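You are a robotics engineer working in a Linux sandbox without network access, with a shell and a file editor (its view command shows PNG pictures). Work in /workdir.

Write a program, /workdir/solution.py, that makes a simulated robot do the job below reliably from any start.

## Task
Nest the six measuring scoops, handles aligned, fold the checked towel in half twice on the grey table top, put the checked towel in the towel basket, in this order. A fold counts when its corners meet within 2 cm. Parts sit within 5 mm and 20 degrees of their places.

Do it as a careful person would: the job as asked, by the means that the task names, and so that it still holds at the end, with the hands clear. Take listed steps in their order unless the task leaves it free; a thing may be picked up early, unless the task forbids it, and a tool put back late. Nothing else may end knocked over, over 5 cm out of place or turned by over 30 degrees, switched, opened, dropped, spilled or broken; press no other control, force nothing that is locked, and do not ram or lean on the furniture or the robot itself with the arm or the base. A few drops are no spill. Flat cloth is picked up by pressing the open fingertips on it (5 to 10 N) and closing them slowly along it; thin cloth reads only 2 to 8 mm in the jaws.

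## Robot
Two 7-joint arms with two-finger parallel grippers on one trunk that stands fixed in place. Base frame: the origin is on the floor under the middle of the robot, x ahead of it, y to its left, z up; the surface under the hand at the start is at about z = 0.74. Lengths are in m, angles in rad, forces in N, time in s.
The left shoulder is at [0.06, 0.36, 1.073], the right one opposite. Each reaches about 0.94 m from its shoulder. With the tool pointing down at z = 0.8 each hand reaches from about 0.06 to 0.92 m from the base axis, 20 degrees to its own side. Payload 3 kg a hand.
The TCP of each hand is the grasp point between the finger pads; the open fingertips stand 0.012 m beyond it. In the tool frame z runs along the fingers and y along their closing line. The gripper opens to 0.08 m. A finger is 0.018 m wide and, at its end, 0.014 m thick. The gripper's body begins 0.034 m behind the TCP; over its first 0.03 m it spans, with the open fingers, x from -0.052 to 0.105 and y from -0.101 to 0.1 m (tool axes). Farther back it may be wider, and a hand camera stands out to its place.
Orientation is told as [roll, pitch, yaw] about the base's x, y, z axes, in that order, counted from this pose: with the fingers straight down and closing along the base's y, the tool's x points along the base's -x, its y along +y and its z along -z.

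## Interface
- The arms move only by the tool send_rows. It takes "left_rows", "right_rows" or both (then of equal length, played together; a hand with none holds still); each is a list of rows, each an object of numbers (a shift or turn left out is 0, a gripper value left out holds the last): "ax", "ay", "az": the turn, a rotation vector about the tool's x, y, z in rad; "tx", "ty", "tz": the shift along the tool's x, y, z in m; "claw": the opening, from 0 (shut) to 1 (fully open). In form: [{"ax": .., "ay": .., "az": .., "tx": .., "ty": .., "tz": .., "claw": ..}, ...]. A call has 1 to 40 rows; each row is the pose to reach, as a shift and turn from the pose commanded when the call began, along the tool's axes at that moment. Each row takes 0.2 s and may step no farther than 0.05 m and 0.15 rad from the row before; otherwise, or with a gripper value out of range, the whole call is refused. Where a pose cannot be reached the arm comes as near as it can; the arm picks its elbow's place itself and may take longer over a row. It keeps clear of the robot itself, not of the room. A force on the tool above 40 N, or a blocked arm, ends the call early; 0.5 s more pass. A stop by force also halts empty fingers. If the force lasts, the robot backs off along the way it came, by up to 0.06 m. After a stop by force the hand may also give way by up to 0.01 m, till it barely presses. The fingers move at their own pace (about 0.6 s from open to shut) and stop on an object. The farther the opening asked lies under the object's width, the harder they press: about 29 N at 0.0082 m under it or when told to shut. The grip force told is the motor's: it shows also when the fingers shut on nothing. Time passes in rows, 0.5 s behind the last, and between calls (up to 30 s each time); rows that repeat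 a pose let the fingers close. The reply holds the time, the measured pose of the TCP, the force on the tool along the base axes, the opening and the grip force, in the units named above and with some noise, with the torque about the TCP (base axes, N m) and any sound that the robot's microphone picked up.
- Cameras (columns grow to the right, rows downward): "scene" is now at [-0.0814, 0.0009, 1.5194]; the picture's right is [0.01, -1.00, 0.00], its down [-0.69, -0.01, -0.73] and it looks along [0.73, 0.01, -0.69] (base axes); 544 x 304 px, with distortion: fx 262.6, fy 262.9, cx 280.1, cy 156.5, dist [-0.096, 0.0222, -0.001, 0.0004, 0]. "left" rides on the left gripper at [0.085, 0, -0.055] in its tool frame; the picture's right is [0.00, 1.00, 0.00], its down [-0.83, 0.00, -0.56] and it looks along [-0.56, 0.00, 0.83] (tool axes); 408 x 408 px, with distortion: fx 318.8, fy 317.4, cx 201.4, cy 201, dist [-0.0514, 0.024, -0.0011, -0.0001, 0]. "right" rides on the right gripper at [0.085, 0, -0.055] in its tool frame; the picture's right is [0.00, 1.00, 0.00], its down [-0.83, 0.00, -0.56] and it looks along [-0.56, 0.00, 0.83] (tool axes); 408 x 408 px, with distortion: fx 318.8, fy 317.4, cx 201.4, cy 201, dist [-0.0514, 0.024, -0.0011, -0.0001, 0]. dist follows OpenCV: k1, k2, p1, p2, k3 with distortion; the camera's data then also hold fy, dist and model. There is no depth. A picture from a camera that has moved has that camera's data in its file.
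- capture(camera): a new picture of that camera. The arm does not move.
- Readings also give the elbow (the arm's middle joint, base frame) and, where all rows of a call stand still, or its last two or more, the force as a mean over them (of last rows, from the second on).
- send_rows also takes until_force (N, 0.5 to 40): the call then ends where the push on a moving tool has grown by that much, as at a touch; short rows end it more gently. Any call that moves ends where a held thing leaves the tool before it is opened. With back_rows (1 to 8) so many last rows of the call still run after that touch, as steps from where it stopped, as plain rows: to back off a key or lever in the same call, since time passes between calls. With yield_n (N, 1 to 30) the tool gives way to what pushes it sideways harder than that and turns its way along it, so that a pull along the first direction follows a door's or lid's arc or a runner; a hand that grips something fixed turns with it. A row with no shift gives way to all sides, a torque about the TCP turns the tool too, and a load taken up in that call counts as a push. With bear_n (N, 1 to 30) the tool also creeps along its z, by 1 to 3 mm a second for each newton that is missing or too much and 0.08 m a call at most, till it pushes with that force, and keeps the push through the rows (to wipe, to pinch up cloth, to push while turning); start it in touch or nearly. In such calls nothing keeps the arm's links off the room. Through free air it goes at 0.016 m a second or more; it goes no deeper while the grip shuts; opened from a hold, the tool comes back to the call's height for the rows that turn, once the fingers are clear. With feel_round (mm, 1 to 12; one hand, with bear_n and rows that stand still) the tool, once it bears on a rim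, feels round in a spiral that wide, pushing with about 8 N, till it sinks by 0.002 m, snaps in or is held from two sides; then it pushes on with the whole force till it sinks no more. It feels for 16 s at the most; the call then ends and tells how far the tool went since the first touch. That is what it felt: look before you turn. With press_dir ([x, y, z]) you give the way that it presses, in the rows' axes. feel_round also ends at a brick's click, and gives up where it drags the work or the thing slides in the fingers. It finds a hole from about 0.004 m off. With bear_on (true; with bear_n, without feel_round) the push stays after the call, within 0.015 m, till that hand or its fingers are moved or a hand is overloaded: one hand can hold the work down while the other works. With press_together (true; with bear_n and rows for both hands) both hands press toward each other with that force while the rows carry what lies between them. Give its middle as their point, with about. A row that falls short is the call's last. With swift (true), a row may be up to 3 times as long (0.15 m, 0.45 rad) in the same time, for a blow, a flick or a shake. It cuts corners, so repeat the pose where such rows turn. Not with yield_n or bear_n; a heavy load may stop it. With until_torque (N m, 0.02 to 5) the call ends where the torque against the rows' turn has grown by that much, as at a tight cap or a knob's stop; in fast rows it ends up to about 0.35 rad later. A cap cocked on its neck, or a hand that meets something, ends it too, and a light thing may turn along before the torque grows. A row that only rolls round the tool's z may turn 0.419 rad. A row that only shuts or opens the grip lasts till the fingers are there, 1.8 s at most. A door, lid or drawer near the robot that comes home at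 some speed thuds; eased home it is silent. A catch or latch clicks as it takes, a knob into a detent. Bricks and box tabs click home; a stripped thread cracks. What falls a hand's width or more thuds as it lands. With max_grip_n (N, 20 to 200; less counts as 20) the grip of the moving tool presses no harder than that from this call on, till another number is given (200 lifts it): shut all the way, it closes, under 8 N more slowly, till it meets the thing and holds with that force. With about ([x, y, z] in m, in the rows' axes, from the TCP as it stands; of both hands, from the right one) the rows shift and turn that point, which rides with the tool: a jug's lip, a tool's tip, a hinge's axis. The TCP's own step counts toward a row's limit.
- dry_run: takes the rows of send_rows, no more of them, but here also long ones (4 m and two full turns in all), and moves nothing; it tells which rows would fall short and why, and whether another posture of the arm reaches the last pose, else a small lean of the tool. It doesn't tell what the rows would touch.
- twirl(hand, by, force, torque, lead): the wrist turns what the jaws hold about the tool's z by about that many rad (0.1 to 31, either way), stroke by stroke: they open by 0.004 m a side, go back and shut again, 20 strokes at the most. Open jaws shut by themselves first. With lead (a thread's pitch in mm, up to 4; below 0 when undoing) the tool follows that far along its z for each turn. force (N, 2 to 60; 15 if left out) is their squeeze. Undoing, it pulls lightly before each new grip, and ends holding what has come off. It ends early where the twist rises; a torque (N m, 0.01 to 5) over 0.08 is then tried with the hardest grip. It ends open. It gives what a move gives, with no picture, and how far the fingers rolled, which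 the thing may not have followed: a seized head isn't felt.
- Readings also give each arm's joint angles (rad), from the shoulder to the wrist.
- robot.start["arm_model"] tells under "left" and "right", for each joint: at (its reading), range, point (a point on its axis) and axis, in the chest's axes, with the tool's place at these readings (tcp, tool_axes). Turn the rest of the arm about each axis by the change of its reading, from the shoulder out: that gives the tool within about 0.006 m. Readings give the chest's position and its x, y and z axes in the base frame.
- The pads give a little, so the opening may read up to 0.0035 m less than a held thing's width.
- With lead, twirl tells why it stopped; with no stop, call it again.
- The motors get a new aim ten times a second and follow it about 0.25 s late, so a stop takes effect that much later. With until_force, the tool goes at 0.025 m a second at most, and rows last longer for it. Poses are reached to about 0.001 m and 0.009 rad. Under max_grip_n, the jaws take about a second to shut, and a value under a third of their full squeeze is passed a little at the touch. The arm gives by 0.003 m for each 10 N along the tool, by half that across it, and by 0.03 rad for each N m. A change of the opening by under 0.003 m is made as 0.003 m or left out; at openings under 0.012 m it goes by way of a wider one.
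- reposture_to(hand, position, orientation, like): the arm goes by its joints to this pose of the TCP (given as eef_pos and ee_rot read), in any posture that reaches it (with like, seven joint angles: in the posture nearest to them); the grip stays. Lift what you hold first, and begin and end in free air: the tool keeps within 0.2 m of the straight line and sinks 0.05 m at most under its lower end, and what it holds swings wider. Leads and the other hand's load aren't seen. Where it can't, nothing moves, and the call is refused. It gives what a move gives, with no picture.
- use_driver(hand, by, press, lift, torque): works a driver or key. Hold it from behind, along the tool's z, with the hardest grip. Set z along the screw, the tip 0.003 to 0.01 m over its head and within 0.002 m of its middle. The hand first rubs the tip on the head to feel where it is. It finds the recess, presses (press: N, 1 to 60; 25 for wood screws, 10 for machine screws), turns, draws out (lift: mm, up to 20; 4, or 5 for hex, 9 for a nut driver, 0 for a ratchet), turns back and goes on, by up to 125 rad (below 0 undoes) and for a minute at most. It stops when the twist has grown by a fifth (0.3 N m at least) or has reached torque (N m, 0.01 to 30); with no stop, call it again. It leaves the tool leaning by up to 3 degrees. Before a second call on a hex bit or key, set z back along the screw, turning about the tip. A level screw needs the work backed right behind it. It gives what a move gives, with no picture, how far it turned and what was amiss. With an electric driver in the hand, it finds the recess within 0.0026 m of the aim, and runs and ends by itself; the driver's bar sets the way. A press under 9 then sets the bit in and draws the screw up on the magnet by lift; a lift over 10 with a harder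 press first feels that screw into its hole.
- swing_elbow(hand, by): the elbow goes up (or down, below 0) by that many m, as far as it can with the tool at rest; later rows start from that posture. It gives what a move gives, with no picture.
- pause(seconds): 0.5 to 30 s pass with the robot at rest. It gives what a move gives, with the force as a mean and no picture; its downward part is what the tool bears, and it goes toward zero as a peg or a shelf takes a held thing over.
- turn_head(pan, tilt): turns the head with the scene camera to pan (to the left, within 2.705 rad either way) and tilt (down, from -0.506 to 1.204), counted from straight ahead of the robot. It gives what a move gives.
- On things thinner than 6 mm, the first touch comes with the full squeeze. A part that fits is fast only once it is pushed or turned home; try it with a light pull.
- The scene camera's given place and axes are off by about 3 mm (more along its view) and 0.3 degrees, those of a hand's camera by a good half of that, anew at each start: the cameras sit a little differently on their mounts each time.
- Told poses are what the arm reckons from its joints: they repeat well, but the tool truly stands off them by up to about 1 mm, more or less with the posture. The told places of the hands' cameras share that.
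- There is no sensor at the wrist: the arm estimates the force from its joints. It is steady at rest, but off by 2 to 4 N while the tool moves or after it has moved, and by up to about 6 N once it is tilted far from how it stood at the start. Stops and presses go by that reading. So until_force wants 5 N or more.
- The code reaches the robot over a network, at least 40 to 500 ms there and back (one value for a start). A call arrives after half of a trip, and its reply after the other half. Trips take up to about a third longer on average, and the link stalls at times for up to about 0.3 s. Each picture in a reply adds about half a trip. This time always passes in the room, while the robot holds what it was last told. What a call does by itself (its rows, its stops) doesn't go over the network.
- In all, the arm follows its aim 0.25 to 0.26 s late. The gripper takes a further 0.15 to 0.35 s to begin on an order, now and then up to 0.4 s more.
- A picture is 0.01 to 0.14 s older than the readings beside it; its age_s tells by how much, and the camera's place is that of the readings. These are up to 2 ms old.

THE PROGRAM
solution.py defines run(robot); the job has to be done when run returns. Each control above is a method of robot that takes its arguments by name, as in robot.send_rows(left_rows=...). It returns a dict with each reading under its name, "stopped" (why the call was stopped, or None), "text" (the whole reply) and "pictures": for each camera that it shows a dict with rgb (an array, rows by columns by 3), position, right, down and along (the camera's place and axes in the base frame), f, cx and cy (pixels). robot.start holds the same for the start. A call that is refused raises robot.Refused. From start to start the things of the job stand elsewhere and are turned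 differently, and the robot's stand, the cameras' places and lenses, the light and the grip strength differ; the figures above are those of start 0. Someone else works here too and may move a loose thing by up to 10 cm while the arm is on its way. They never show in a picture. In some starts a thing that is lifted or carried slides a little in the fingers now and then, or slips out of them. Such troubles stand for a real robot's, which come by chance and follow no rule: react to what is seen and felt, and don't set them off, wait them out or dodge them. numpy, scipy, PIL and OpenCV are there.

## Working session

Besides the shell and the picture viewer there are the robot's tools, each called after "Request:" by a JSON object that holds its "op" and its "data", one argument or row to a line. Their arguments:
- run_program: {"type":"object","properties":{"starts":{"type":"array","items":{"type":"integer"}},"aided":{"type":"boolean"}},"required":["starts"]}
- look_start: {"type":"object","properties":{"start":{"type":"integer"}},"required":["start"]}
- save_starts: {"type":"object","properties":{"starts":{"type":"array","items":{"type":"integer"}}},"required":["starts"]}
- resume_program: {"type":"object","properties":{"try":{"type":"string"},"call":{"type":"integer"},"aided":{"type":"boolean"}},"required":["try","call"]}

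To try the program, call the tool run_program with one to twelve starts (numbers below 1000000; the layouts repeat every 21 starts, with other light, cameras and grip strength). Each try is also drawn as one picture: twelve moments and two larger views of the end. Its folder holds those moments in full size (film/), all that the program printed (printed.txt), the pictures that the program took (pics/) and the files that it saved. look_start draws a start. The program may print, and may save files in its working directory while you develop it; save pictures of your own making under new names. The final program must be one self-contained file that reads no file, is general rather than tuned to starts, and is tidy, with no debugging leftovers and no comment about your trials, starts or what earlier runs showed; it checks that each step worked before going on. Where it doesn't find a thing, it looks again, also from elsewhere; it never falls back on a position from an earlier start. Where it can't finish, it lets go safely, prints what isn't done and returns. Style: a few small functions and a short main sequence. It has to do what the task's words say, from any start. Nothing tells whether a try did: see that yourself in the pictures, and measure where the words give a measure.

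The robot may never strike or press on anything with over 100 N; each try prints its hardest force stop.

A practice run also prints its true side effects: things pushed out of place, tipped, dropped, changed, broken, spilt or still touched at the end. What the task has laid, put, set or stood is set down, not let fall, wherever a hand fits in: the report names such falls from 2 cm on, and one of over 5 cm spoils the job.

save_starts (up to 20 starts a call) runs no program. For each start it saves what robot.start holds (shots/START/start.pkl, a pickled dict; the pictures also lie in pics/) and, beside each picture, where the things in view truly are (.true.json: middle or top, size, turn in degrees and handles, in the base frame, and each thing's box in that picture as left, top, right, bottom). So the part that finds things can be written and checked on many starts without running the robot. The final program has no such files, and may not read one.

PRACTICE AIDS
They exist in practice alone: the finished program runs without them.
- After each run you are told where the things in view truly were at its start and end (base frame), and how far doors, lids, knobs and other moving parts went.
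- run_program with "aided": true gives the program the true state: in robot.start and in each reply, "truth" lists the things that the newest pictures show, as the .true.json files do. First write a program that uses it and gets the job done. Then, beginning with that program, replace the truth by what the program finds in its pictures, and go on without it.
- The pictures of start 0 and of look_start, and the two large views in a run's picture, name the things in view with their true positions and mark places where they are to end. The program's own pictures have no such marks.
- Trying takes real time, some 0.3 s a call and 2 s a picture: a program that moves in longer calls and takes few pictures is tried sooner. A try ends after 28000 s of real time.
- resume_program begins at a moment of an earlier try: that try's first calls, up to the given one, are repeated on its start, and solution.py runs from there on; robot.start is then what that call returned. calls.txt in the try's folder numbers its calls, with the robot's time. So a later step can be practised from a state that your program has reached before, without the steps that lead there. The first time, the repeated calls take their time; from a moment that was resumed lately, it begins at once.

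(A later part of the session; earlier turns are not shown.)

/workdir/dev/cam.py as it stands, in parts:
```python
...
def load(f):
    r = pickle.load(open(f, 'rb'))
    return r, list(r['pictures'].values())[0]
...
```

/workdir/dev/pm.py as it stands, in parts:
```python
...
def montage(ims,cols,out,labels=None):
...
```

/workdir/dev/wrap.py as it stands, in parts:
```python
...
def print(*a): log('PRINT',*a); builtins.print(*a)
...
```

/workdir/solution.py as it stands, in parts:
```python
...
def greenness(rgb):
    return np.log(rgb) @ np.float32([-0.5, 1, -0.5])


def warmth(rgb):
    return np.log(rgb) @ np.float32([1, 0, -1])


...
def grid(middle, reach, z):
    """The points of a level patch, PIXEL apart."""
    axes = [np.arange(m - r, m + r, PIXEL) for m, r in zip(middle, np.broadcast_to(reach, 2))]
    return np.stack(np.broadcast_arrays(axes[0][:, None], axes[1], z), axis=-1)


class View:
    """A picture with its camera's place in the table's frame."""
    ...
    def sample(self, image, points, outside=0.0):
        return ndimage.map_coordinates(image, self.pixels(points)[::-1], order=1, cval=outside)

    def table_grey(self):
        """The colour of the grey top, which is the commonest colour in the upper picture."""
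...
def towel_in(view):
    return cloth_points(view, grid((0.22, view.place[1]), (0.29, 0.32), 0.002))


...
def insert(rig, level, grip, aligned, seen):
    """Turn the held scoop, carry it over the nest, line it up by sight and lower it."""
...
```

View /workdir/dev/m2.png

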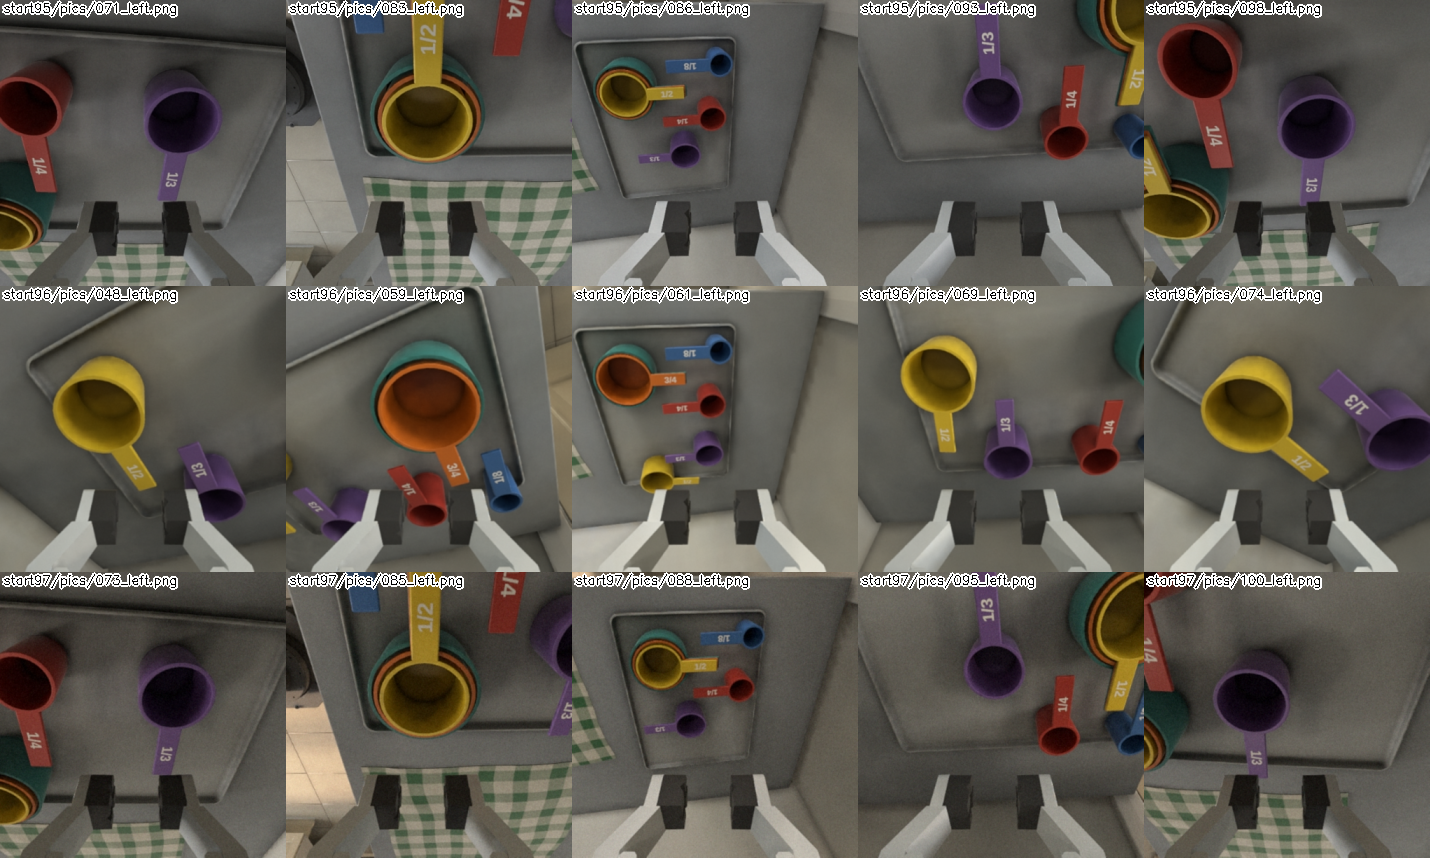

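Request:
{"op": "run_program", "data": {
  "starts": [100,101,102,103,104,105,106,107,108,109,110,111]
}}

```text
start 100: the program ran to its end; ended at 394 s after 205 calls; force stops 0; side effects: none; picture: runs/053_start100/film.png
truly, at the start (base frame, m): orange measuring scoop middle [0.735, 0.281, 0.769], turned 90.0 degrees; yellow measuring scoop middle [0.835, 0.277, 0.769], turned 90.0 degrees; purple measuring scoop middle [0.785, 0.358, 0.769], turned -90.0 degrees; red measuring scoop middle [0.677, 0.362, 0.769], turned -90.0 degrees; blue measuring scoop middle [0.589, 0.373, 0.768], turned -90.0 degrees; checked towel middle [0.732, -0.063, 0.741], its own corners [[0.587, 0.168, 0.741], [0.557, -0.254, 0.741], [0.871, -0.287, 0.741], [0.902, 0.135, 0.742]], 100% lying open; grey table top top [0.78, -0.06, 0.74], turned -90.0 degrees; towel basket top [0.723, -0.44, 0.744], turned -90.0 degrees; door lever middle [0.389, 0.622, 1.021], turned to -0.0 degrees (shut 0.0, open 40.0); teal measuring scoop middle [0.625, 0.286, 0.769], turned 90.0 degrees; draining tray middle [0.723, 0.315, 0.747], turned -90.0 degrees
truly, at the end (base frame, m): orange measuring scoop middle [0.625, 0.287, 0.773], turned 90.0 degrees; yellow measuring scoop middle [0.626, 0.288, 0.777], turned 90.0 degrees; purple measuring scoop middle [0.626, 0.288, 0.781], turned 90.0 degrees; red measuring scoop middle [0.625, 0.29, 0.784], turned 90.0 degrees; blue measuring scoop middle [0.623, 0.293, 0.788], turned 93.0 degrees; checked towel middle [0.726, -0.436, 0.748], its own corners [[0.622, -0.365, 0.746], [0.626, -0.37, 0.748], [0.623, -0.363, 0.749], [0.627, -0.361, 0.746]], 27% lying open; grey table top top [0.78, -0.06, 0.74], turned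 -90.0 degrees; towel basket top [0.723, -0.44, 0.744], turned -90.0 degrees; teal measuring scoop middle [0.625, 0.286, 0.769], turned 90.0 degrees; draining tray middle [0.723, 0.315, 0.747], turned -90.0 degrees; door lever middle [0.389, 0.622, 1.021], turned to -0.0 degrees (shut 0.0, open 40.0); towel basket middle [0.723, -0.44, 0.76], turned -90.0 degrees
truly, parts that move: door lever turns from 0 (shut) to 40 (open) degrees: -0 at the start, -0 to -0 on the way, -0 at the end

start 101: the program ran to its end; ended at 419 s after 207 calls; force stops 0; side effects: none; picture: runs/053_start101/film.png
truly, at the start (base frame, m): orange measuring scoop middle [0.735, 0.381, 0.769], turned 90.0 degrees; yellow measuring scoop middle [0.835, 0.376, 0.769], turned 90.0 degrees; purple measuring scoop middle [0.785, 0.458, 0.769], turned -90.0 degrees; red measuring scoop middle [0.677, 0.462, 0.769], turned -90.0 degrees; blue measuring scoop middle [0.589, 0.473, 0.768], turned -90.0 degrees; checked towel middle [0.774, 0.058, 0.741], its own corners [[0.601, 0.269, 0.741], [0.624, -0.154, 0.741], [0.94, -0.147, 0.741], [0.918, 0.276, 0.742]], 100% lying open; grey table top top [0.781, 0.04, 0.74], turned -90.0 degrees; towel basket top [0.723, -0.34, 0.744], turned -90.0 degrees; teal measuring scoop middle [0.625, 0.385, 0.769], turned 90.0 degrees; door lever middle [0.389, 0.722, 1.021], turned to -0.0 degrees (shut 0.0, open 40.0); draining tray middle [0.723, 0.415, 0.747], turned -90.0 degrees; towel basket middle [0.723, -0.34, 0.76], turned -90.0 degrees
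truly, at the end (base frame, m): orange measuring scoop middle [0.626, 0.39, 0.773], turned 90.0 degrees; yellow measuring scoop middle [0.625, 0.389, 0.777], turned 90.0 degrees; purple measuring scoop middle [0.625, 0.389, 0.781], turned 93.0 degrees; red measuring scoop middle [0.625, 0.392, 0.784], turned 90.0 degrees; blue measuring scoop middle [0.624, 0.392, 0.788], turned 92.0 degrees; checked towel middle [0.728, -0.337, 0.748], its own corners [[0.623, -0.266, 0.747], [0.628, -0.272, 0.748], [0.628, -0.264, 0.75], [0.627, -0.261, 0.746]], 27% lying open; grey table top top [0.781, 0.04, 0.74], turned -90.0 degrees; towel basket top [0.723, -0.34, 0.744], turned -90.0 degrees; teal measuring scoop middle [0.625, 0.386, 0.769], turned 90.0 degrees; draining tray middle [0.723, 0.415, 0.747], turned -90.0 degrees; door lever middle [0.389, 0.722, 1.021], turned to -0.0 degrees (shut 0.0, open 40.0); towel basket middle [0.723, -0.34, 0.76], turned -90.0 degrees
truly, parts that move: door lever turns from 0 (shut) to 40 (open) degrees: -0 at the start, -0 to -0 on the way, -0 at the end

start 102: the program ran to its end; ended at 392 s after 205 calls; force stops 0; side effects: none; picture: runs/053_start102/film.png
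truly, at the start (base frame, m): orange measuring scoop middle [0.735, 0.281, 0.769], turned 90.0 degrees; yellow measuring scoop middle [0.835, 0.277, 0.769], turned 90.0 degrees; purple measuring scoop middle [0.785, 0.358, 0.769], turned -90.0 degrees; red measuring scoop middle [0.677, 0.362, 0.769], turned -90.0 degrees; blue measuring scoop middle [0.589, 0.373, 0.768], turned -90.0 degrees; checked towel middle [0.707, -0.066, 0.741], its own corners [[0.516, 0.129, 0.741], [0.577, -0.29, 0.741], [0.891, -0.255, 0.741], [0.83, 0.164, 0.742]], 100% lying open; grey table top top [0.78, -0.06, 0.74], turned -90.0 degrees; towel basket top [0.723, -0.44, 0.744], turned -90.0 degrees; teal measuring scoop middle [0.625, 0.286, 0.769], turned 90.0 degrees; door lever middle [0.389, 0.622, 1.021], turned to -0.0 degrees (shut 0.0, open 40.0); towel basket middle [0.723, -0.44, 0.76], turned -90.0 degrees; draining tray middle [0.723, 0.315, 0.747], turned -90.0 degrees
truly, at the end (base frame, m): orange measuring scoop middle [0.626, 0.287, 0.773], turned 91.0 degrees; yellow measuring scoop middle [0.626, 0.286, 0.777], turned 89.0 degrees; purple measuring scoop middle [0.626, 0.287, 0.781], turned 91.0 degrees; red measuring scoop middle [0.625, 0.29, 0.784], turned 90.0 degrees; blue measuring scoop middle [0.624, 0.291, 0.788], turned 91.0 degrees; checked towel middle [0.725, -0.438, 0.748], its own corners [[0.624, -0.363, 0.747], [0.628, -0.374, 0.748], [0.627, -0.363, 0.75], [0.627, -0.361, 0.746]], 26% lying open; grey table top top [0.78, -0.06, 0.74], turned -90.0 degrees; towel basket top [0.723, -0.44, 0.744], turned -90.0 degrees; teal measuring scoop middle [0.625, 0.286, 0.769], turned 90.0 degrees; draining tray middle [0.723, 0.315, 0.747],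 turned -90.0 degrees; door lever middle [0.389, 0.622, 1.021], turned to -0.0 degrees (shut 0.0, open 40.0); towel basket middle [0.723, -0.44, 0.76], turned -90.0 degrees
truly, parts that move: door lever turns from 0 (shut) to 40 (open) degrees: -0 at the start, -0 to -0 on the way, -0 at the end

start 103: the program ran to its end; ended at 472 s after 227 calls; force stops 0; side effects: none; picture: runs/053_start103/film.png
truly, at the start (base frame, m): orange measuring scoop middle [0.735, 0.281, 0.769], turned 90.0 degrees; yellow measuring scoop middle [0.835, 0.277, 0.769], turned 90.0 degrees; purple measuring scoop middle [0.785, 0.358, 0.769], turned -90.0 degrees; red measuring scoop middle [0.677, 0.362, 0.769], turned -90.0 degrees; blue measuring scoop middle [0.589, 0.373, 0.768], turned -90.0 degrees; checked towel middle [0.765, -0.077, 0.741], its own corners [[0.599, 0.139, 0.741], [0.609, -0.284, 0.741], [0.925, -0.286, 0.741], [0.915, 0.137, 0.742]], 100% lying open; grey table top top [0.78, -0.06, 0.74], turned -90.0 degrees; towel basket top [0.723, -0.44, 0.744], turned -90.0 degrees; door lever middle [0.389, 0.622, 1.021], turned to -0.0 degrees (shut 0.0, open 40.0); teal measuring scoop middle [0.625, 0.286, 0.769], turned 90.0 degrees; draining tray middle [0.723, 0.315, 0.747], turned -90.0 degrees
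truly, at the end (base frame, m): orange measuring scoop middle [0.626, 0.288, 0.773], turned 89.0 degrees; yellow measuring scoop middle [0.624, 0.288, 0.777], turned 88.0 degrees; purple measuring scoop middle [0.625, 0.287, 0.781], turned 90.0 degrees; red measuring scoop middle [0.625, 0.29, 0.784], turned 90.0 degrees; blue measuring scoop middle [0.625, 0.29, 0.788], turned 91.0 degrees; checked towel middle [0.726, -0.438, 0.749], its own corners [[0.626, -0.361, 0.746], [0.629, -0.369, 0.748], [0.63, -0.362, 0.75], [0.625, -0.365, 0.745]], 26% lying open; grey table top top [0.78, -0.06, 0.74], turned -90.0 degrees; towel basket top [0.723, -0.44, 0.744], turned -90.0 degrees; teal measuring scoop middle [0.625, 0.286, 0.769], turned 90.0 degrees; draining tray middle [0.723, 0.315, 0.747], turned -90.0 degrees; door lever middle [0.389, 0.622, 1.021], turned to -0.0 degrees (shut 0.0, open 40.0); towel basket middle [0.723, -0.44, 0.76], turned -90.0 degrees
truly, parts that move: door lever turns from 0 (shut) to 40 (open) degrees: -0 at the start, -0 to -0 on the way, -0 at the end
Trying to nest the red scoop: it is not in the jaws.

start 104: the program ran to its end; ended at 194 s after 118 calls; force stops 0; side effects: none; picture: runs/053_start104/film.png
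truly, at the start (base frame, m): orange measuring scoop middle [0.735, 0.381, 0.769], turned 90.0 degrees; yellow measuring scoop middle [0.835, 0.377, 0.769], turned 90.0 degrees; purple measuring scoop middle [0.785, 0.458, 0.769], turned -90.0 degrees; red measuring scoop middle [0.677, 0.462, 0.769], turned -90.0 degrees; blue measuring scoop middle [0.589, 0.473, 0.768], turned -90.0 degrees; checked towel middle [0.748, 0.018, 0.741], its own corners [[0.574, 0.228, 0.741], [0.6, -0.195, 0.741], [0.916, -0.186, 0.741], [0.89, 0.237, 0.742]], 100% lying open; grey table top top [0.78, 0.04, 0.74], turned -90.0 degrees; towel basket top [0.723, -0.34, 0.744], turned -90.0 degrees; towel basket middle [0.723, -0.34, 0.76], turned -90.0 degrees; teal measuring scoop middle [0.625, 0.386, 0.769], turned 90.0 degrees; door lever middle [0.389, 0.722, 1.021], turned to -0.0 degrees (shut 0.0, open 40.0)
truly, at the end (base frame, m): orange measuring scoop middle [0.624, 0.387, 0.773], turned 93.0 degrees; yellow measuring scoop middle [0.627, 0.388, 0.777], turned 89.0 degrees; purple measuring scoop middle [0.625, 0.389, 0.781], turned 91.0 degrees; red measuring scoop middle [0.624, 0.39, 0.784], turned 90.0 degrees; blue measuring scoop middle [0.623, 0.389, 0.788], turned 92.0 degrees; checked towel middle [0.748, 0.018, 0.741], its own corners [[0.574, 0.228, 0.741], [0.6, -0.195, 0.741], [0.916, -0.186, 0.741], [0.89, 0.237, 0.742]], 100% lying open; grey table top top [0.78, 0.04, 0.74], turned -90.0 degrees; towel basket top [0.723, -0.34, 0.744], turned -90.0 degrees; teal measuring scoop middle [0.625, 0.386, 0.769], turned 90.0 degrees; draining tray middle [0.723, 0.415, 0.747], turned -90.0 degrees
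truly, parts that move: door lever turns from 0 (shut) to 40 (open) degrees: -0 at the start, -0 to -0 on the way, -0 at the end
Not done: fold the towel twice, put the towel in its basket (the right hand cannot reach its place).

start 105: the program ran to its end; ended at 444 s after 227 calls; force stops 0; side effects: none; picture: runs/053_start105/film.png
truly, at the start (base frame, m): orange measuring scoop middle [0.735, 0.281, 0.769], turned 90.0 degrees; yellow measuring scoop middle [0.835, 0.276, 0.769], turned 90.0 degrees; purple measuring scoop middle [0.785, 0.358, 0.769], turned -90.0 degrees; red measuring scoop middle [0.677, 0.362, 0.769], turned -90.0 degrees; blue measuring scoop middle [0.589, 0.373, 0.768], turned -90.0 degrees; checked towel middle [0.725, -0.074, 0.741], its own corners [[0.55, 0.135, 0.741], [0.577, -0.287, 0.741], [0.893, -0.277, 0.741], [0.866, 0.145, 0.742]], 100% lying open; grey table top top [0.78, -0.06, 0.74], turned -90.0 degrees; towel basket top [0.723, -0.44, 0.744], turned -90.0 degrees; door lever middle [0.389, 0.622, 1.021], turned to -0.0 degrees (shut 0.0, open 40.0); teal measuring scoop middle [0.625, 0.285, 0.769], turned 90.0 degrees; draining tray middle [0.723, 0.315, 0.747], turned -90.0 degrees; door middle [0.1, 0.622, 0.999], turned to 0.0 degrees (shut 0.0, open 100.0)
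truly, at the end (base frame, m): orange measuring scoop middle [0.626, 0.288, 0.773], turned 91.0 degrees; yellow measuring scoop middle [0.624, 0.288, 0.777], turned 90.0 degrees; purple measuring scoop middle [0.625, 0.288, 0.781], turned 90.0 degrees; red measuring scoop middle [0.625, 0.29, 0.784], turned 90.0 degrees; blue measuring scoop middle [0.625, 0.291, 0.788], turned 91.0 degrees; checked towel middle [0.723, -0.44, 0.748], its own corners [[0.622, -0.365, 0.747], [0.628, -0.374, 0.748], [0.627, -0.366, 0.75], [0.623, -0.365, 0.745]], 27% lying open; grey table top top [0.78, -0.06, 0.74], turned -90.0 degrees; towel basket top [0.723, -0.44, 0.744], turned -90.0 degrees; teal measuring scoop middle [0.625, 0.285, 0.769], turned 90.0 degrees; draining tray middle [0.723, 0.315, 0.747], turned -90.0 degrees; door lever middle [0.389, 0.622, 1.021], turned to -0.0 degrees (shut 0.0, open 40.0); towel basket middle [0.723, -0.44, 0.76], turned -90.0 degrees
truly, parts that move: door lever turns from 0 (shut) to 40 (open) degrees: -0 at the start, -0 to -0 on the way, -0 at the end; door turns from 0 (shut) to 100 (open) degrees: 0 at the start, 0 to 0 on the way, 0 at the end
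Trying to nest the purple scoop: it is not in the jaws.

start 106: the program ran to its end; ended at 449 s after 208 calls; force stops 0; side effects: none; picture: runs/053_start106/film.png
truly, at the start (base frame, m): orange measuring scoop middle [0.735, 0.231, 0.769], turned 90.0 degrees; yellow measuring scoop middle [0.835, 0.226, 0.769], turned 90.0 degrees; purple measuring scoop middle [0.785, 0.308, 0.769], turned -90.0 degrees; red measuring scoop middle [0.677, 0.312, 0.769], turned -90.0 degrees; blue measuring scoop middle [0.589, 0.323, 0.768], turned -90.0 degrees; checked towel middle [0.723, -0.104, 0.741], its own corners [[0.556, 0.112, 0.741], [0.567, -0.311, 0.741], [0.883, -0.314, 0.741], [0.872, 0.11, 0.742]], 100% lying open; grey table top top [0.78, -0.11, 0.74], turned -90.0 degrees; towel basket top [0.723, -0.49, 0.744], turned -90.0 degrees; teal measuring scoop middle [0.625, 0.235, 0.769], turned 90.0 degrees; door lever middle [0.389, 0.572, 1.021], turned to -0.0 degrees (shut 0.0, open 40.0); draining tray middle [0.723, 0.265, 0.747], turned -90.0 degrees
truly, at the end (base frame, m): orange measuring scoop middle [0.624, 0.236, 0.773], turned 91.0 degrees; yellow measuring scoop middle [0.625, 0.238, 0.777], turned 89.0 degrees; purple measuring scoop middle [0.622, 0.241, 0.781], turned 91.0 degrees; red measuring scoop middle [0.624, 0.241, 0.784], turned 90.0 degrees; blue measuring scoop middle [0.624, 0.241, 0.788], turned 91.0 degrees; checked towel middle [0.723, -0.485, 0.748], its own corners [[0.624, -0.409, 0.746], [0.627, -0.416, 0.749], [0.626, -0.411, 0.75], [0.627, -0.407, 0.746]], 27% lying open; grey table top top [0.78, -0.11, 0.74], turned -90.0 degrees; towel basket top [0.723, -0.49, 0.744],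 turned -90.0 degrees; teal measuring scoop middle [0.625, 0.235, 0.769], turned 90.0 degrees; draining tray middle [0.723, 0.265, 0.747], turned -90.0 degrees; door lever middle [0.389, 0.572, 1.021], turned to -0.0 degrees (shut 0.0, open 40.0); towel basket middle [0.723, -0.49, 0.76], turned -90.0 degrees
truly, parts that move: door lever turns from 0 (shut) to 40 (open) degrees: -0 at the start, -0 to -0 on the way, -0 at the end

start 107: the program ran to its end; ended at 463 s after 207 calls; force stops 0; side effects: none; picture: runs/053_start107/film.png
truly, at the start (base frame, m): orange measuring scoop middle [0.735, 0.231, 0.769], turned 90.0 degrees; yellow measuring scoop middle [0.835, 0.226, 0.769], turned 90.0 degrees; purple measuring scoop middle [0.785, 0.308, 0.769], turned -90.0 degrees; red measuring scoop middle [0.677, 0.312, 0.769], turned -90.0 degrees; blue measuring scoop middle [0.589, 0.323, 0.768], turned -90.0 degrees; checked towel middle [0.782, -0.121, 0.741], its own corners [[0.616, 0.095, 0.741], [0.626, -0.328, 0.741], [0.942, -0.331, 0.741], [0.932, 0.092, 0.742]], 100% lying open; grey table top top [0.78, -0.11, 0.74], turned -90.0 degrees; towel basket top [0.723, -0.49, 0.744], turned -90.0 degrees; teal measuring scoop middle [0.625, 0.235, 0.769], turned 90.0 degrees; door lever middle [0.389, 0.572, 1.021], turned to -0.0 degrees (shut 0.0, open 40.0); draining tray middle [0.723, 0.265, 0.747], turned -90.0 degrees
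truly, at the end (base frame, m): orange measuring scoop middle [0.623, 0.236, 0.773], turned 90.0 degrees; yellow measuring scoop middle [0.625, 0.238, 0.777], turned 89.0 degrees; purple measuring scoop middle [0.625, 0.239, 0.781], turned 91.0 degrees; red measuring scoop middle [0.624, 0.241, 0.784], turned 91.0 degrees; blue measuring scoop middle [0.625, 0.242, 0.788], turned 89.0 degrees; checked towel middle [0.724, -0.486, 0.748], its own corners [[0.622, -0.413, 0.747], [0.624, -0.428, 0.748], [0.624, -0.419, 0.75], [0.62, -0.414, 0.746]], 26% lying open; grey table top top [0.78, -0.11, 0.74], turned -90.0 degrees; towel basket top [0.723, -0.49, 0.744], turned -90.0 degrees; teal measuring scoop middle [0.625, 0.235, 0.769], turned 90.0 degrees; draining tray middle [0.723, 0.265, 0.747], turned -90.0 degrees; door lever middle [0.389, 0.572, 1.021], turned to -0.0 degrees (shut 0.0, open 40.0); towel basket middle [0.723, -0.49, 0.76], turned -90.0 degrees
truly, parts that move: door lever turns from 0 (shut) to 40 (open) degrees: -0 at the start, -0 to -0 on the way, -0 at the end

start 108: the program ran to its end; ended at 473 s after 227 calls; force stops 0; side effects: none; picture: runs/053_start108/film.png
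truly, at the start (base frame, m): orange measuring scoop middle [0.735, 0.281, 0.769], turned 90.0 degrees; yellow measuring scoop middle [0.835, 0.276, 0.769], turned 90.0 degrees; purple measuring scoop middle [0.785, 0.358, 0.769], turned -90.0 degrees; red measuring scoop middle [0.677, 0.362, 0.769], turned -90.0 degrees; blue measuring scoop middle [0.589, 0.373, 0.768], turned -90.0 degrees; checked towel middle [0.726, -0.04, 0.741], its own corners [[0.548, 0.167, 0.741], [0.581, -0.255, 0.741], [0.897, -0.241, 0.741], [0.864, 0.181, 0.742]], 100% lying open; grey table top top [0.78, -0.06, 0.74], turned -90.0 degrees; towel basket top [0.723, -0.44, 0.744], turned -90.0 degrees; teal measuring scoop middle [0.625, 0.285, 0.769], turned 90.0 degrees; door lever middle [0.389, 0.622, 1.021], turned to -0.0 degrees (shut 0.0, open 40.0); draining tray middle [0.723, 0.315, 0.747], turned -90.0 degrees
truly, at the end (base frame, m): orange measuring scoop middle [0.626, 0.286, 0.773], turned 89.0 degrees; yellow measuring scoop middle [0.626, 0.288, 0.777], turned 89.0 degrees; purple measuring scoop middle [0.627, 0.287, 0.781], turned 89.0 degrees; red measuring scoop middle [0.625, 0.291, 0.784], turned 94.0 degrees; blue measuring scoop middle [0.625, 0.292, 0.788], turned 91.0 degrees; checked towel middle [0.733, -0.43, 0.749], its own corners [[0.627, -0.364, 0.745], [0.633, -0.363, 0.747], [0.625, -0.363, 0.748], [0.637, -0.361, 0.745]], 27% lying open; grey table top top [0.78, -0.06, 0.74], turned -90.0 degrees; towel basket top [0.723, -0.44, 0.744], turned -90.0 degrees; teal measuring scoop middle [0.625, 0.285, 0.769], turned 90.0 degrees; draining tray middle [0.723, 0.315, 0.747], turned -90.0 degrees; door lever middle [0.389, 0.622, 1.021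], turned to -0.0 degrees (shut 0.0, open 40.0); towel basket middle [0.723, -0.44, 0.76], turned -90.0 degrees
truly, parts that move: door lever turns from 0 (shut) to 40 (open) degrees: -0 at the start, -0 to -0 on the way, -0 at the end
Trying to nest the red scoop: it is not in the jaws.

start 109: the program ran to its end; ended at 440 s after 228 calls; force stops 0; side effects: none; picture: runs/053_start109/film.png
truly, at the start (base frame, m): orange measuring scoop middle [0.735, 0.231, 0.769], turned 90.0 degrees; yellow measuring scoop middle [0.835, 0.227, 0.769], turned 90.0 degrees; purple measuring scoop middle [0.785, 0.308, 0.769], turned -90.0 degrees; red measuring scoop middle [0.677, 0.312, 0.769], turned -90.0 degrees; blue measuring scoop middle [0.589, 0.323, 0.768], turned -90.0 degrees; checked towel middle [0.704, -0.132, 0.741], its own corners [[0.529, 0.077, 0.741], [0.556, -0.345, 0.741], [0.872, -0.335, 0.741], [0.845, 0.088, 0.742]], 100% lying open; grey table top top [0.78, -0.11, 0.74], turned -90.0 degrees; towel basket top [0.723, -0.49, 0.744], turned -90.0 degrees; teal measuring scoop middle [0.625, 0.236, 0.769], turned 90.0 degrees; door lever middle [0.389, 0.572, 1.021], turned to -0.0 degrees (shut 0.0, open 40.0); draining tray middle [0.723, 0.265, 0.747], turned -90.0 degrees
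truly, at the end (base frame, m): orange measuring scoop middle [0.625, 0.238, 0.773], turned 91.0 degrees; yellow measuring scoop middle [0.625, 0.238, 0.777], turned 89.0 degrees; purple measuring scoop middle [0.625, 0.239, 0.781], turned 90.0 degrees; blue measuring scoop middle [0.624, 0.242, 0.788], turned 91.0 degrees; checked towel middle [0.727, -0.483, 0.75], its own corners [[0.625, -0.409, 0.747], [0.627, -0.421, 0.748], [0.626, -0.414, 0.75], [0.629, -0.412, 0.745]], 26% lying open; grey table top top [0.78, -0.11, 0.74], turned -90.0 degrees; towel basket top [0.723, -0.49, 0.744], turned -90.0 degrees; teal measuring scoop middle [0.625, 0.236, 0.769], turned 90.0 degrees; draining tray middle [0.723, 0.265, 0.747], turned -90.0 degrees; door lever middle [0.389, 0.572, 1.021], turned to -0.0 degrees (shut 0.0, open 40.0); towel basket middle [0.723, -0.49, 0.76], turned -90.0 degrees
truly, parts that move: door lever turns from 0 (shut) to 40 (open) degrees: -0 at the start, -0 to -0 on the way, -0 at the end
Trying to nest the yellow scoop: the fingers met something.

start 110: the program ran to its end; ended at 423 s after 205 calls; force stops 0; side effects: none; picture: runs/053_start110/film.png
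truly, at the start (base frame, m): orange measuring scoop middle [0.735, 0.281, 0.769], turned 90.0 degrees; yellow measuring scoop middle [0.835, 0.276, 0.769], turned 90.0 degrees; purple measuring scoop middle [0.785, 0.358, 0.769], turned -90.0 degrees; red measuring scoop middle [0.677, 0.362, 0.769], turned -90.0 degrees; blue measuring scoop middle [0.589, 0.373, 0.768], turned -90.0 degrees; checked towel middle [0.777, -0.064, 0.741], its own corners [[0.618, 0.157, 0.741], [0.614, -0.266, 0.741], [0.93, -0.279, 0.741], [0.933, 0.145, 0.742]], 100% lying open; grey table top top [0.78, -0.06, 0.74], turned -90.0 degrees; towel basket top [0.723, -0.44, 0.744], turned -90.0 degrees; door lever middle [0.389, 0.622, 1.021], turned to -0.0 degrees (shut 0.0, open 40.0); teal measuring scoop middle [0.625, 0.285, 0.769], turned 90.0 degrees
truly, at the end (base frame, m): orange measuring scoop middle [0.625, 0.287, 0.773], turned 90.0 degrees; yellow measuring scoop middle [0.626, 0.288, 0.777], turned 90.0 degrees; purple measuring scoop middle [0.627, 0.288, 0.781], turned 88.0 degrees; red measuring scoop middle [0.625, 0.291, 0.784], turned 90.0 degrees; blue measuring scoop middle [0.626, 0.291, 0.788], turned 90.0 degrees; checked towel middle [0.727, -0.433, 0.748], its own corners [[0.624, -0.362, 0.748], [0.625, -0.372, 0.749], [0.624, -0.368, 0.751], [0.627, -0.36, 0.745]], 27% lying open; grey table top top [0.78, -0.06, 0.74], turned -90.0 degrees; towel basket top [0.723, -0.44, 0.744], turned -90.0 degrees; teal measuring scoop middle [0.625, 0.285, 0.769], turned 90.0 degrees; draining tray middle [0.723, 0.315, 0.747], turned -90.0 degrees; door lever middle [0.389, 0.622, 1.021], turned to -0.0 degrees (shut 0.0, open 40.0); towel basket middle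 [0.723, -0.44, 0.76], turned -90.0 degrees
truly, parts that move: door lever turns from 0 (shut) to 40 (open) degrees: -0 at the start, -0 to -0 on the way, -0 at the end

start 111: the program ran to its end; ended at 426 s after 205 calls; force stops 0; side effects: none; picture: runs/053_start111/film.png
truly, at the start (base frame, m): orange measuring scoop middle [0.735, 0.331, 0.769], turned 90.0 degrees; yellow measuring scoop middle [0.835, 0.326, 0.769], turned 90.0 degrees; purple measuring scoop middle [0.785, 0.408, 0.769], turned -90.0 degrees; red measuring scoop middle [0.677, 0.412, 0.769], turned -90.0 degrees; blue measuring scoop middle [0.589, 0.423, 0.768], turned -90.0 degrees; checked towel middle [0.699, -0.012, 0.741], its own corners [[0.515, 0.189, 0.741], [0.561, -0.232, 0.741], [0.876, -0.207, 0.741], [0.83, 0.213, 0.742]], 100% lying open; grey table top top [0.78, -0.01, 0.74], turned -90.0 degrees; towel basket top [0.723, -0.39, 0.744], turned -90.0 degrees; teal measuring scoop middle [0.625, 0.335, 0.769], turned 90.0 degrees; draining tray middle [0.723, 0.365, 0.747], turned -90.0 degrees; door lever middle [0.389, 0.672, 1.021], turned to -0.0 degrees (shut 0.0, open 40.0)
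truly, at the end (base frame, m): orange measuring scoop middle [0.626, 0.336, 0.773], turned 92.0 degrees; yellow measuring scoop middle [0.626, 0.338, 0.777], turned 90.0 degrees; purple measuring scoop middle [0.627, 0.338, 0.781], turned 88.0 degrees; red measuring scoop middle [0.624, 0.341, 0.784], turned 91.0 degrees; blue measuring scoop middle [0.625, 0.341, 0.788], turned 91.0 degrees; checked towel middle [0.726, -0.383, 0.75], its own corners [[0.622, -0.309, 0.747], [0.628, -0.319, 0.748], [0.626, -0.318, 0.75], [0.625, -0.314, 0.745]], 26% lying open; grey table top top [0.78, -0.01, 0.74], turned -90.0 degrees; towel basket top [0.723, -0.39, 0.744], turned -90.0 degrees; teal measuring scoop middle [0.625, 0.335, 0.769], turned 90.0 degrees; draining tray middle [0.723, 0.365, 0.747], turned -90.0 degrees; door lever middle [0.389, 0.672, 1.021], turned to -0.0 degrees (shut 0.0, open 40.0); towel basket middle [0.723, -0.39, 0.76], turned -90.0 degrees
truly, parts that move: door lever turns from 0 (shut) to 40 (open) degrees: -0 at the start, -0 to -0 on the way, -0 at the end
```

```bash
cd /workdir && tail -12 runs/053_start104/calls.txt; ls runs/053_start104/pics | tail -12; cat runs/053_start104/printed.txt; for f in runs/053_start104/pics/*_right.json; do echo $f; python3 -c "
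import json,sys
d=json.load(open('$f')); print({k:d[k] for k in d if k in('position','along','right')})"; done
```

```text
107 177.2 s send_rows
108 178.4 s send_rows
109 179.6 s send_rows
110 180.6 s swing_elbow
111 180.9 s capture
112 182.3 s swing_elbow
113 185.0 s send_rows
114 187.5 s send_rows
115 187.8 s capture
116 190.2 s send_rows
117 190.4 s capture
118 193.7 s send_rows
114_left.json
114_left.png
118_left.json
118_left.png
127_left.json
127_left.png
136_left.json
136_left.png
141_right.json
141_right.png
143_right.json
143_right.png
Not done: fold the towel twice, put the towel in its basket (the right hand cannot reach its place).
runs/053_start104/pics/000_right.json
{'position': [0.5784, -0.11, 1.0722], 'right': [-0.0005, 1.0, -0.0008], 'along': [0.5647, -0.0004, -0.8253]}
runs/053_start104/pics/004_right.json
{'position': [0.6212, -0.0998, 1.2396], 'right': [-0.0004, -1.0, -0.0016], 'along': [-0.0053, 0.0016, -1.0]}
runs/053_start104/pics/141_right.json
{'position': [0.628, -0.049, 1.2379], 'right': [-0.0011, -1.0, 0.0052], 'along': [-0.0117, -0.0051, -0.9999]}
runs/053_start104/pics/143_right.json
{'position': [0.6251, -0.2504, 1.2392], 'right': [-0.0021, -1.0, -0.0005], 'along': [-0.0007, 0.0005, -1.0]}
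```

View /workdir/runs/053_start104/film.png

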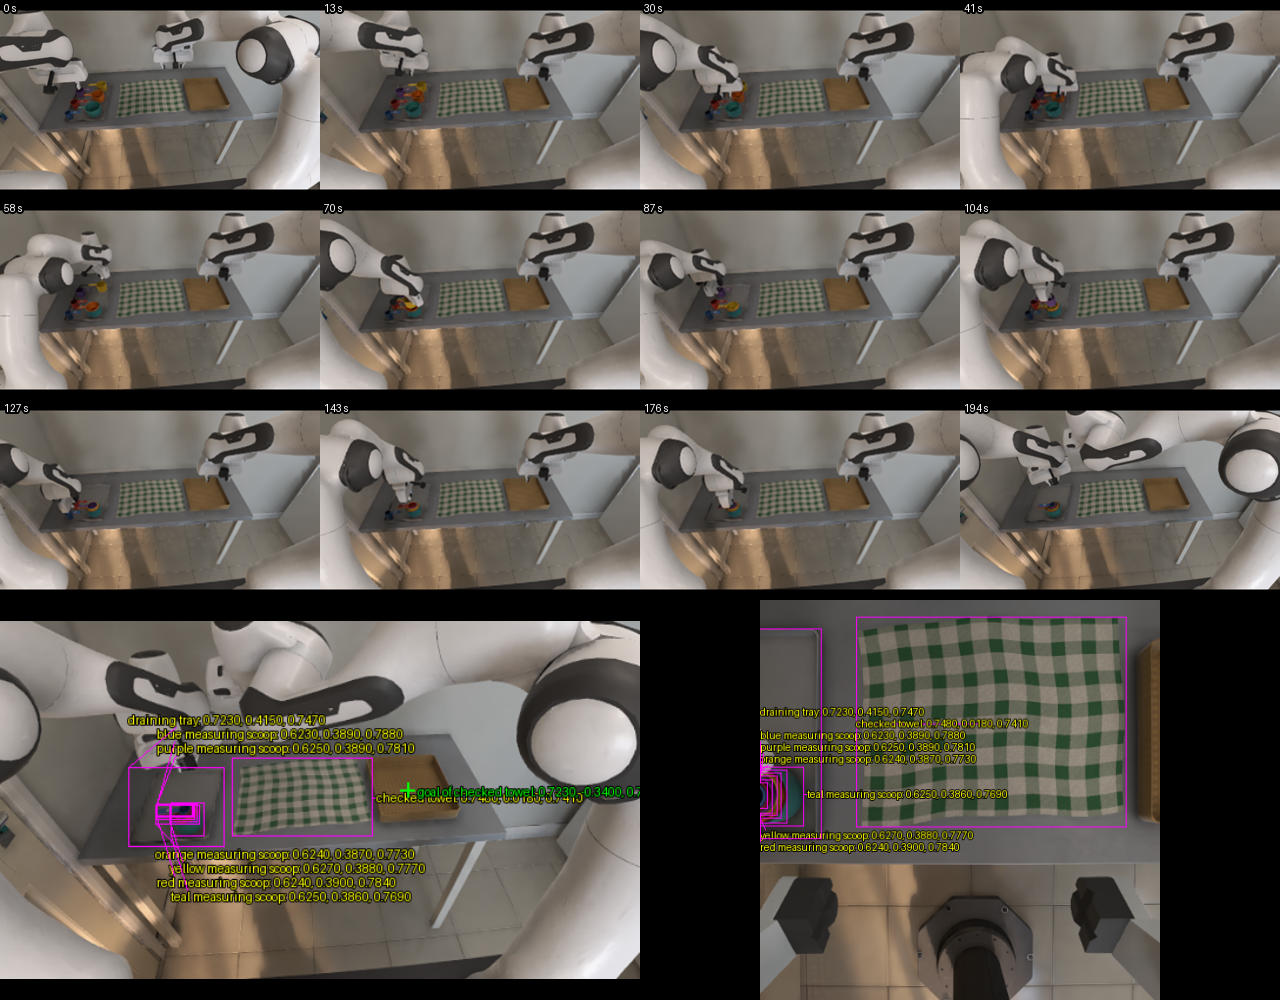

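```bash
cd /workdir && cat runs/053_start104/pics/141_right.json; echo; cat > dev/e40.py <<'E'
import sys,json,cv2,numpy as np
sys.path.insert(0,'/workdir'); sys.path.insert(0,'/workdir/dev')
import importlib.util
def module(path):
    spec=importlib.util.spec_from_file_location('S',path); S=importlib.util.module_from_spec(spec); spec.loader.exec_module(S); return S
def pic(f):
    d=json.load(open(f[:-4]+'.json')); d={k:(np.array(v) if isinstance(v,list) else v) for k,v in d.items()}
    d['rgb']=cv2.imread(f)[:,:,::-1].copy(); d.setdefault('f',d.get('fx')); return d
if __name__=='__main__':
    from pm import montage
    S=module('/workdir/solution.py'); o=np.array([0.5125,0,0.74]); D='runs/053_start104/pics/'
    v=S.View(pic(D+'004_right.png'),o); g=v.table_grey(); print('grey',g)
    ims=[]
    for k in ('004','141','143'):
        v=S.View(pic(D+k+'_right.png'),o); print(k,v.table_grey()); v.rgb/=g
        print(len(S.towel_in(v)))
        ims+=[v.picture['rgb'],np.clip(v.rgb*1.5,0,255),np.clip(128+S.greenness(v.rgb)*400,0,255),np.clip(128+S.warmth(v.rgb)*200,0,255)]
    montage([cv2.resize(np.uint8(i),None,fx=.8,fy=.8) for i in ims],4,'dev/m.png')
E
python3 dev/e40.py
```

```text
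{"position": [0.628, -0.049, 1.2379], "right": [-0.0011, -1.0, 0.0052], "down": [-0.9999, 0.0012, 0.0117], "along": [-0.0117, -0.0051, -0.9999], "f": 318.8, "cx": 201.4, "cy": 201.0, "fy": 317.4, "dist": [-0.0514, 0.024, -0.0011, -0.0001, 0], "model": "radial", "age_s": 0.043}
grey [1.3041247  1.         0.61322963]
004 [1.3041247  1.         0.61322963]
0
141 [1.0119047 1.        1.0043952]
0
143 [0.9990964 1.        1.0112715]
0
```

View /workdir/dev/m.png

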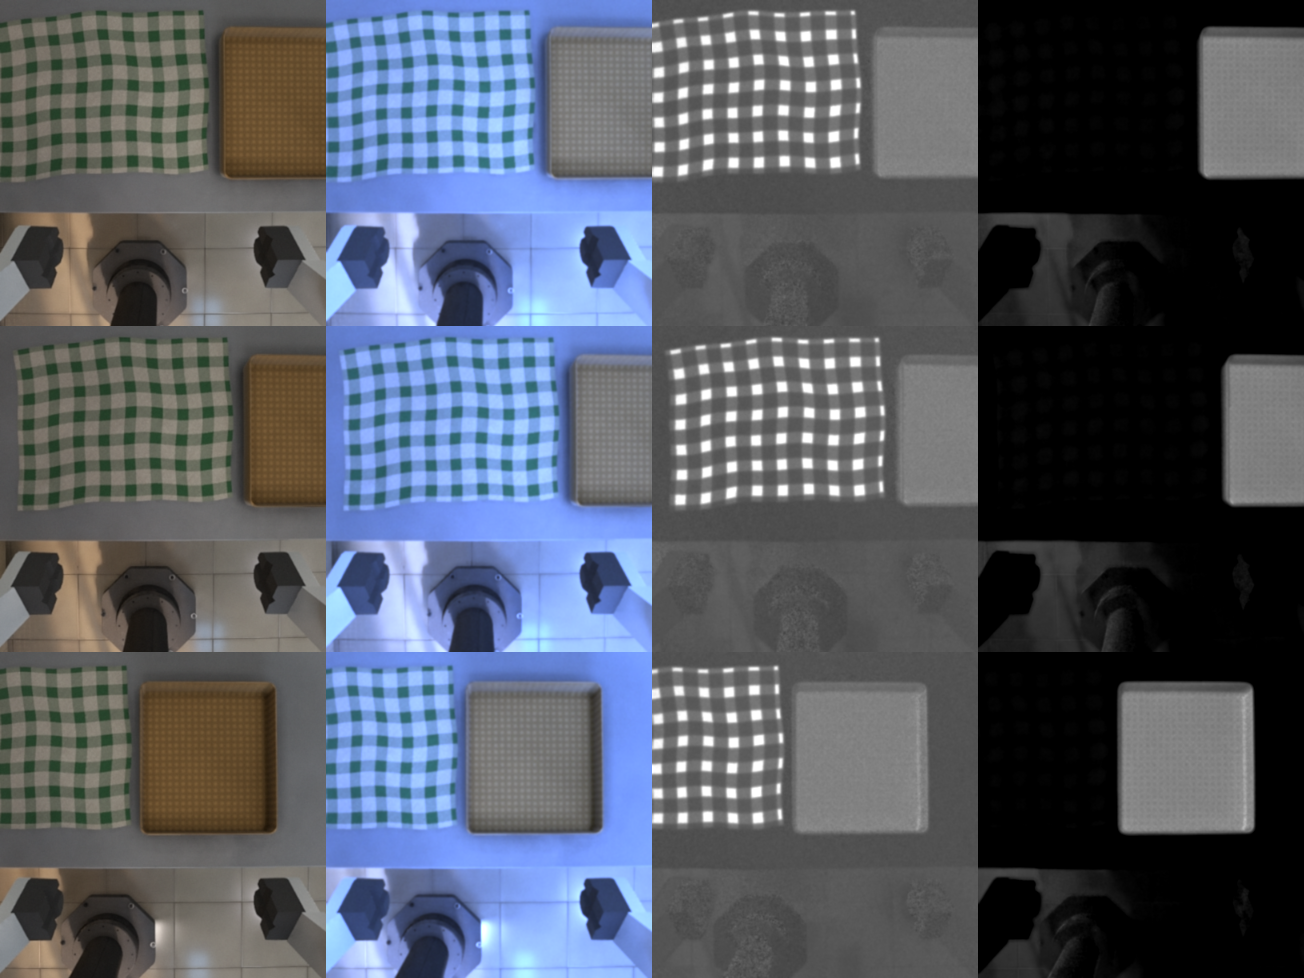

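```bash
cd /workdir && cat > dev/e41.py <<'E'
import sys,glob,json,cv2,numpy as np
sys.path.insert(0,'/workdir/dev')
from e40 import *
from scipy import ndimage
S=module(sys.argv[1] if len(sys.argv)>1 else '/workdir/solution.py'); o=np.array([0.5125,0,0.74])
F={}
for d in sorted(glob.glob('/workdir/runs/*_start*')):
    s=int(d.split('start')[1].split('_')[0])
    for f in sorted(glob.glob(d+'/pics/00[1-9]_right.png'))[:1]:
        p=json.load(open(f[:-4]+'.json'))
        if abs(p['position'][1]+0.1)<0.01 and abs(p['position'][2]-1.24)<0.01 and abs(p['position'][0]-.62)<.01: F[s]=f
print(len(F))
rows=[]
for s,f in sorted(F.items()):
    v=S.View(pic(f),o); g=v.table_grey()
    pts=S.grid((0.012,-0.12),(0.006,0.25),0.0).reshape(-1,3)
    c=np.stack([v.sample(v.rgb[...,k],pts) for k in range(3)],1); t=np.median(c/c[:,1:2],axis=0)
    rgb=cv2.blur(v.rgb,(5,5))[:272].reshape(-1,3)
    green=S.greenness(rgb); warm=S.warmth(rgb)
    counts,b=np.histogram(green,np.arange(-.3,.3,.003)); sm=ndimage.gaussian_filter1d(counts*1.,1.5); cen=b[:-1]+.0015
    at=np.abs(cen-S.greenness(t))<0.008
    far=np.abs(cen-S.greenness(t))>0.018
    k=np.argmax(sm*far)
    rows.append((s,S.greenness(t),S.warmth(t),S.greenness(g/t),S.warmth(g/t),sm[at].max()/sm[k],cen[k]-S.greenness(t),np.median(warm)-S.warmth(t)))
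R=np.array(rows); np.set_printoptions(precision=3,suppress=True,linewidth=150)
print('start green warm | err green, warm | peak ratio, rival at, median warm')
print('min',R.min(0)); print('max',R.max(0))
print(R[np.argsort(R[:,5])][:25])
E
python3 dev/e41.py
```

```text
89
start green warm | err green, warm | peak ratio, rival at, median warm
min [ 0.    -0.022 -0.148 -0.003 -0.034  0.97   0.018  0.043]
max [111.      0.049   0.286   0.121   0.745   3.252   0.122   0.112]
[[104.     -0.01    0.01    0.121   0.745   0.97    0.122   0.099]
 [ 20.      0.021  -0.101   0.002  -0.002   1.168   0.107   0.102]
 [ 41.      0.011  -0.047   0.001  -0.001   1.178   0.105   0.102]
 [ 92.      0.038  -0.148   0.002   0.006   1.232   0.11    0.112]
 [  8.     -0.003  -0.014   0.002   0.003   1.329   0.113   0.106]
 [ 29.      0.007   0.067   0.002  -0.001   1.336   0.114   0.103]
 [ 83.      0.043   0.103   0.003   0.001   1.353   0.115   0.097]
 [ 50.      0.014  -0.003   0.002   0.004   1.424   0.117   0.098]
 [ 49.      0.016  -0.095   0.003   0.      1.435   0.109   0.099]
 [ 17.      0.009   0.02    0.001  -0.002   1.452   0.113   0.102]
 [ 51.      0.012   0.05    0.001   0.004   1.56    0.107   0.082]
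 [ 91.      0.036  -0.019   0.002  -0.001   1.749   0.122   0.103]
 [101.      0.008  -0.011   0.002   0.002   1.759   0.116   0.101]
 [ 80.     -0.002   0.065   0.001  -0.003   1.767   0.114   0.085]
 [111.     -0.012  -0.1     0.003  -0.002   1.773   0.109   0.099]
 [ 90.      0.032  -0.027   0.003   0.002   1.929   0.114   0.102]
 [ 34.      0.021   0.005   0.008  -0.012   1.945   0.02    0.078]
 [  6.      0.013   0.009   0.003  -0.009   2.065   0.114   0.091]
 [ 48.      0.028   0.046   0.001  -0.007   2.086   0.112   0.092]
 [ 27.      0.037  -0.006   0.003  -0.005   2.121   0.117   0.096]
 [  3.      0.017   0.091   0.006  -0.004   2.131   0.024   0.076]
 [  7.      0.035   0.277  -0.003   0.002   2.135   0.12    0.088]
 [ 84.      0.025  -0.052   0.002   0.006   2.137   0.018   0.092]
 [ 98.     -0.016  -0.089   0.002  -0.001   2.141   0.02    0.088]
 [ 86.      0.005   0.069   0.006  -0.002   2.151   0.03    0.078]]
```

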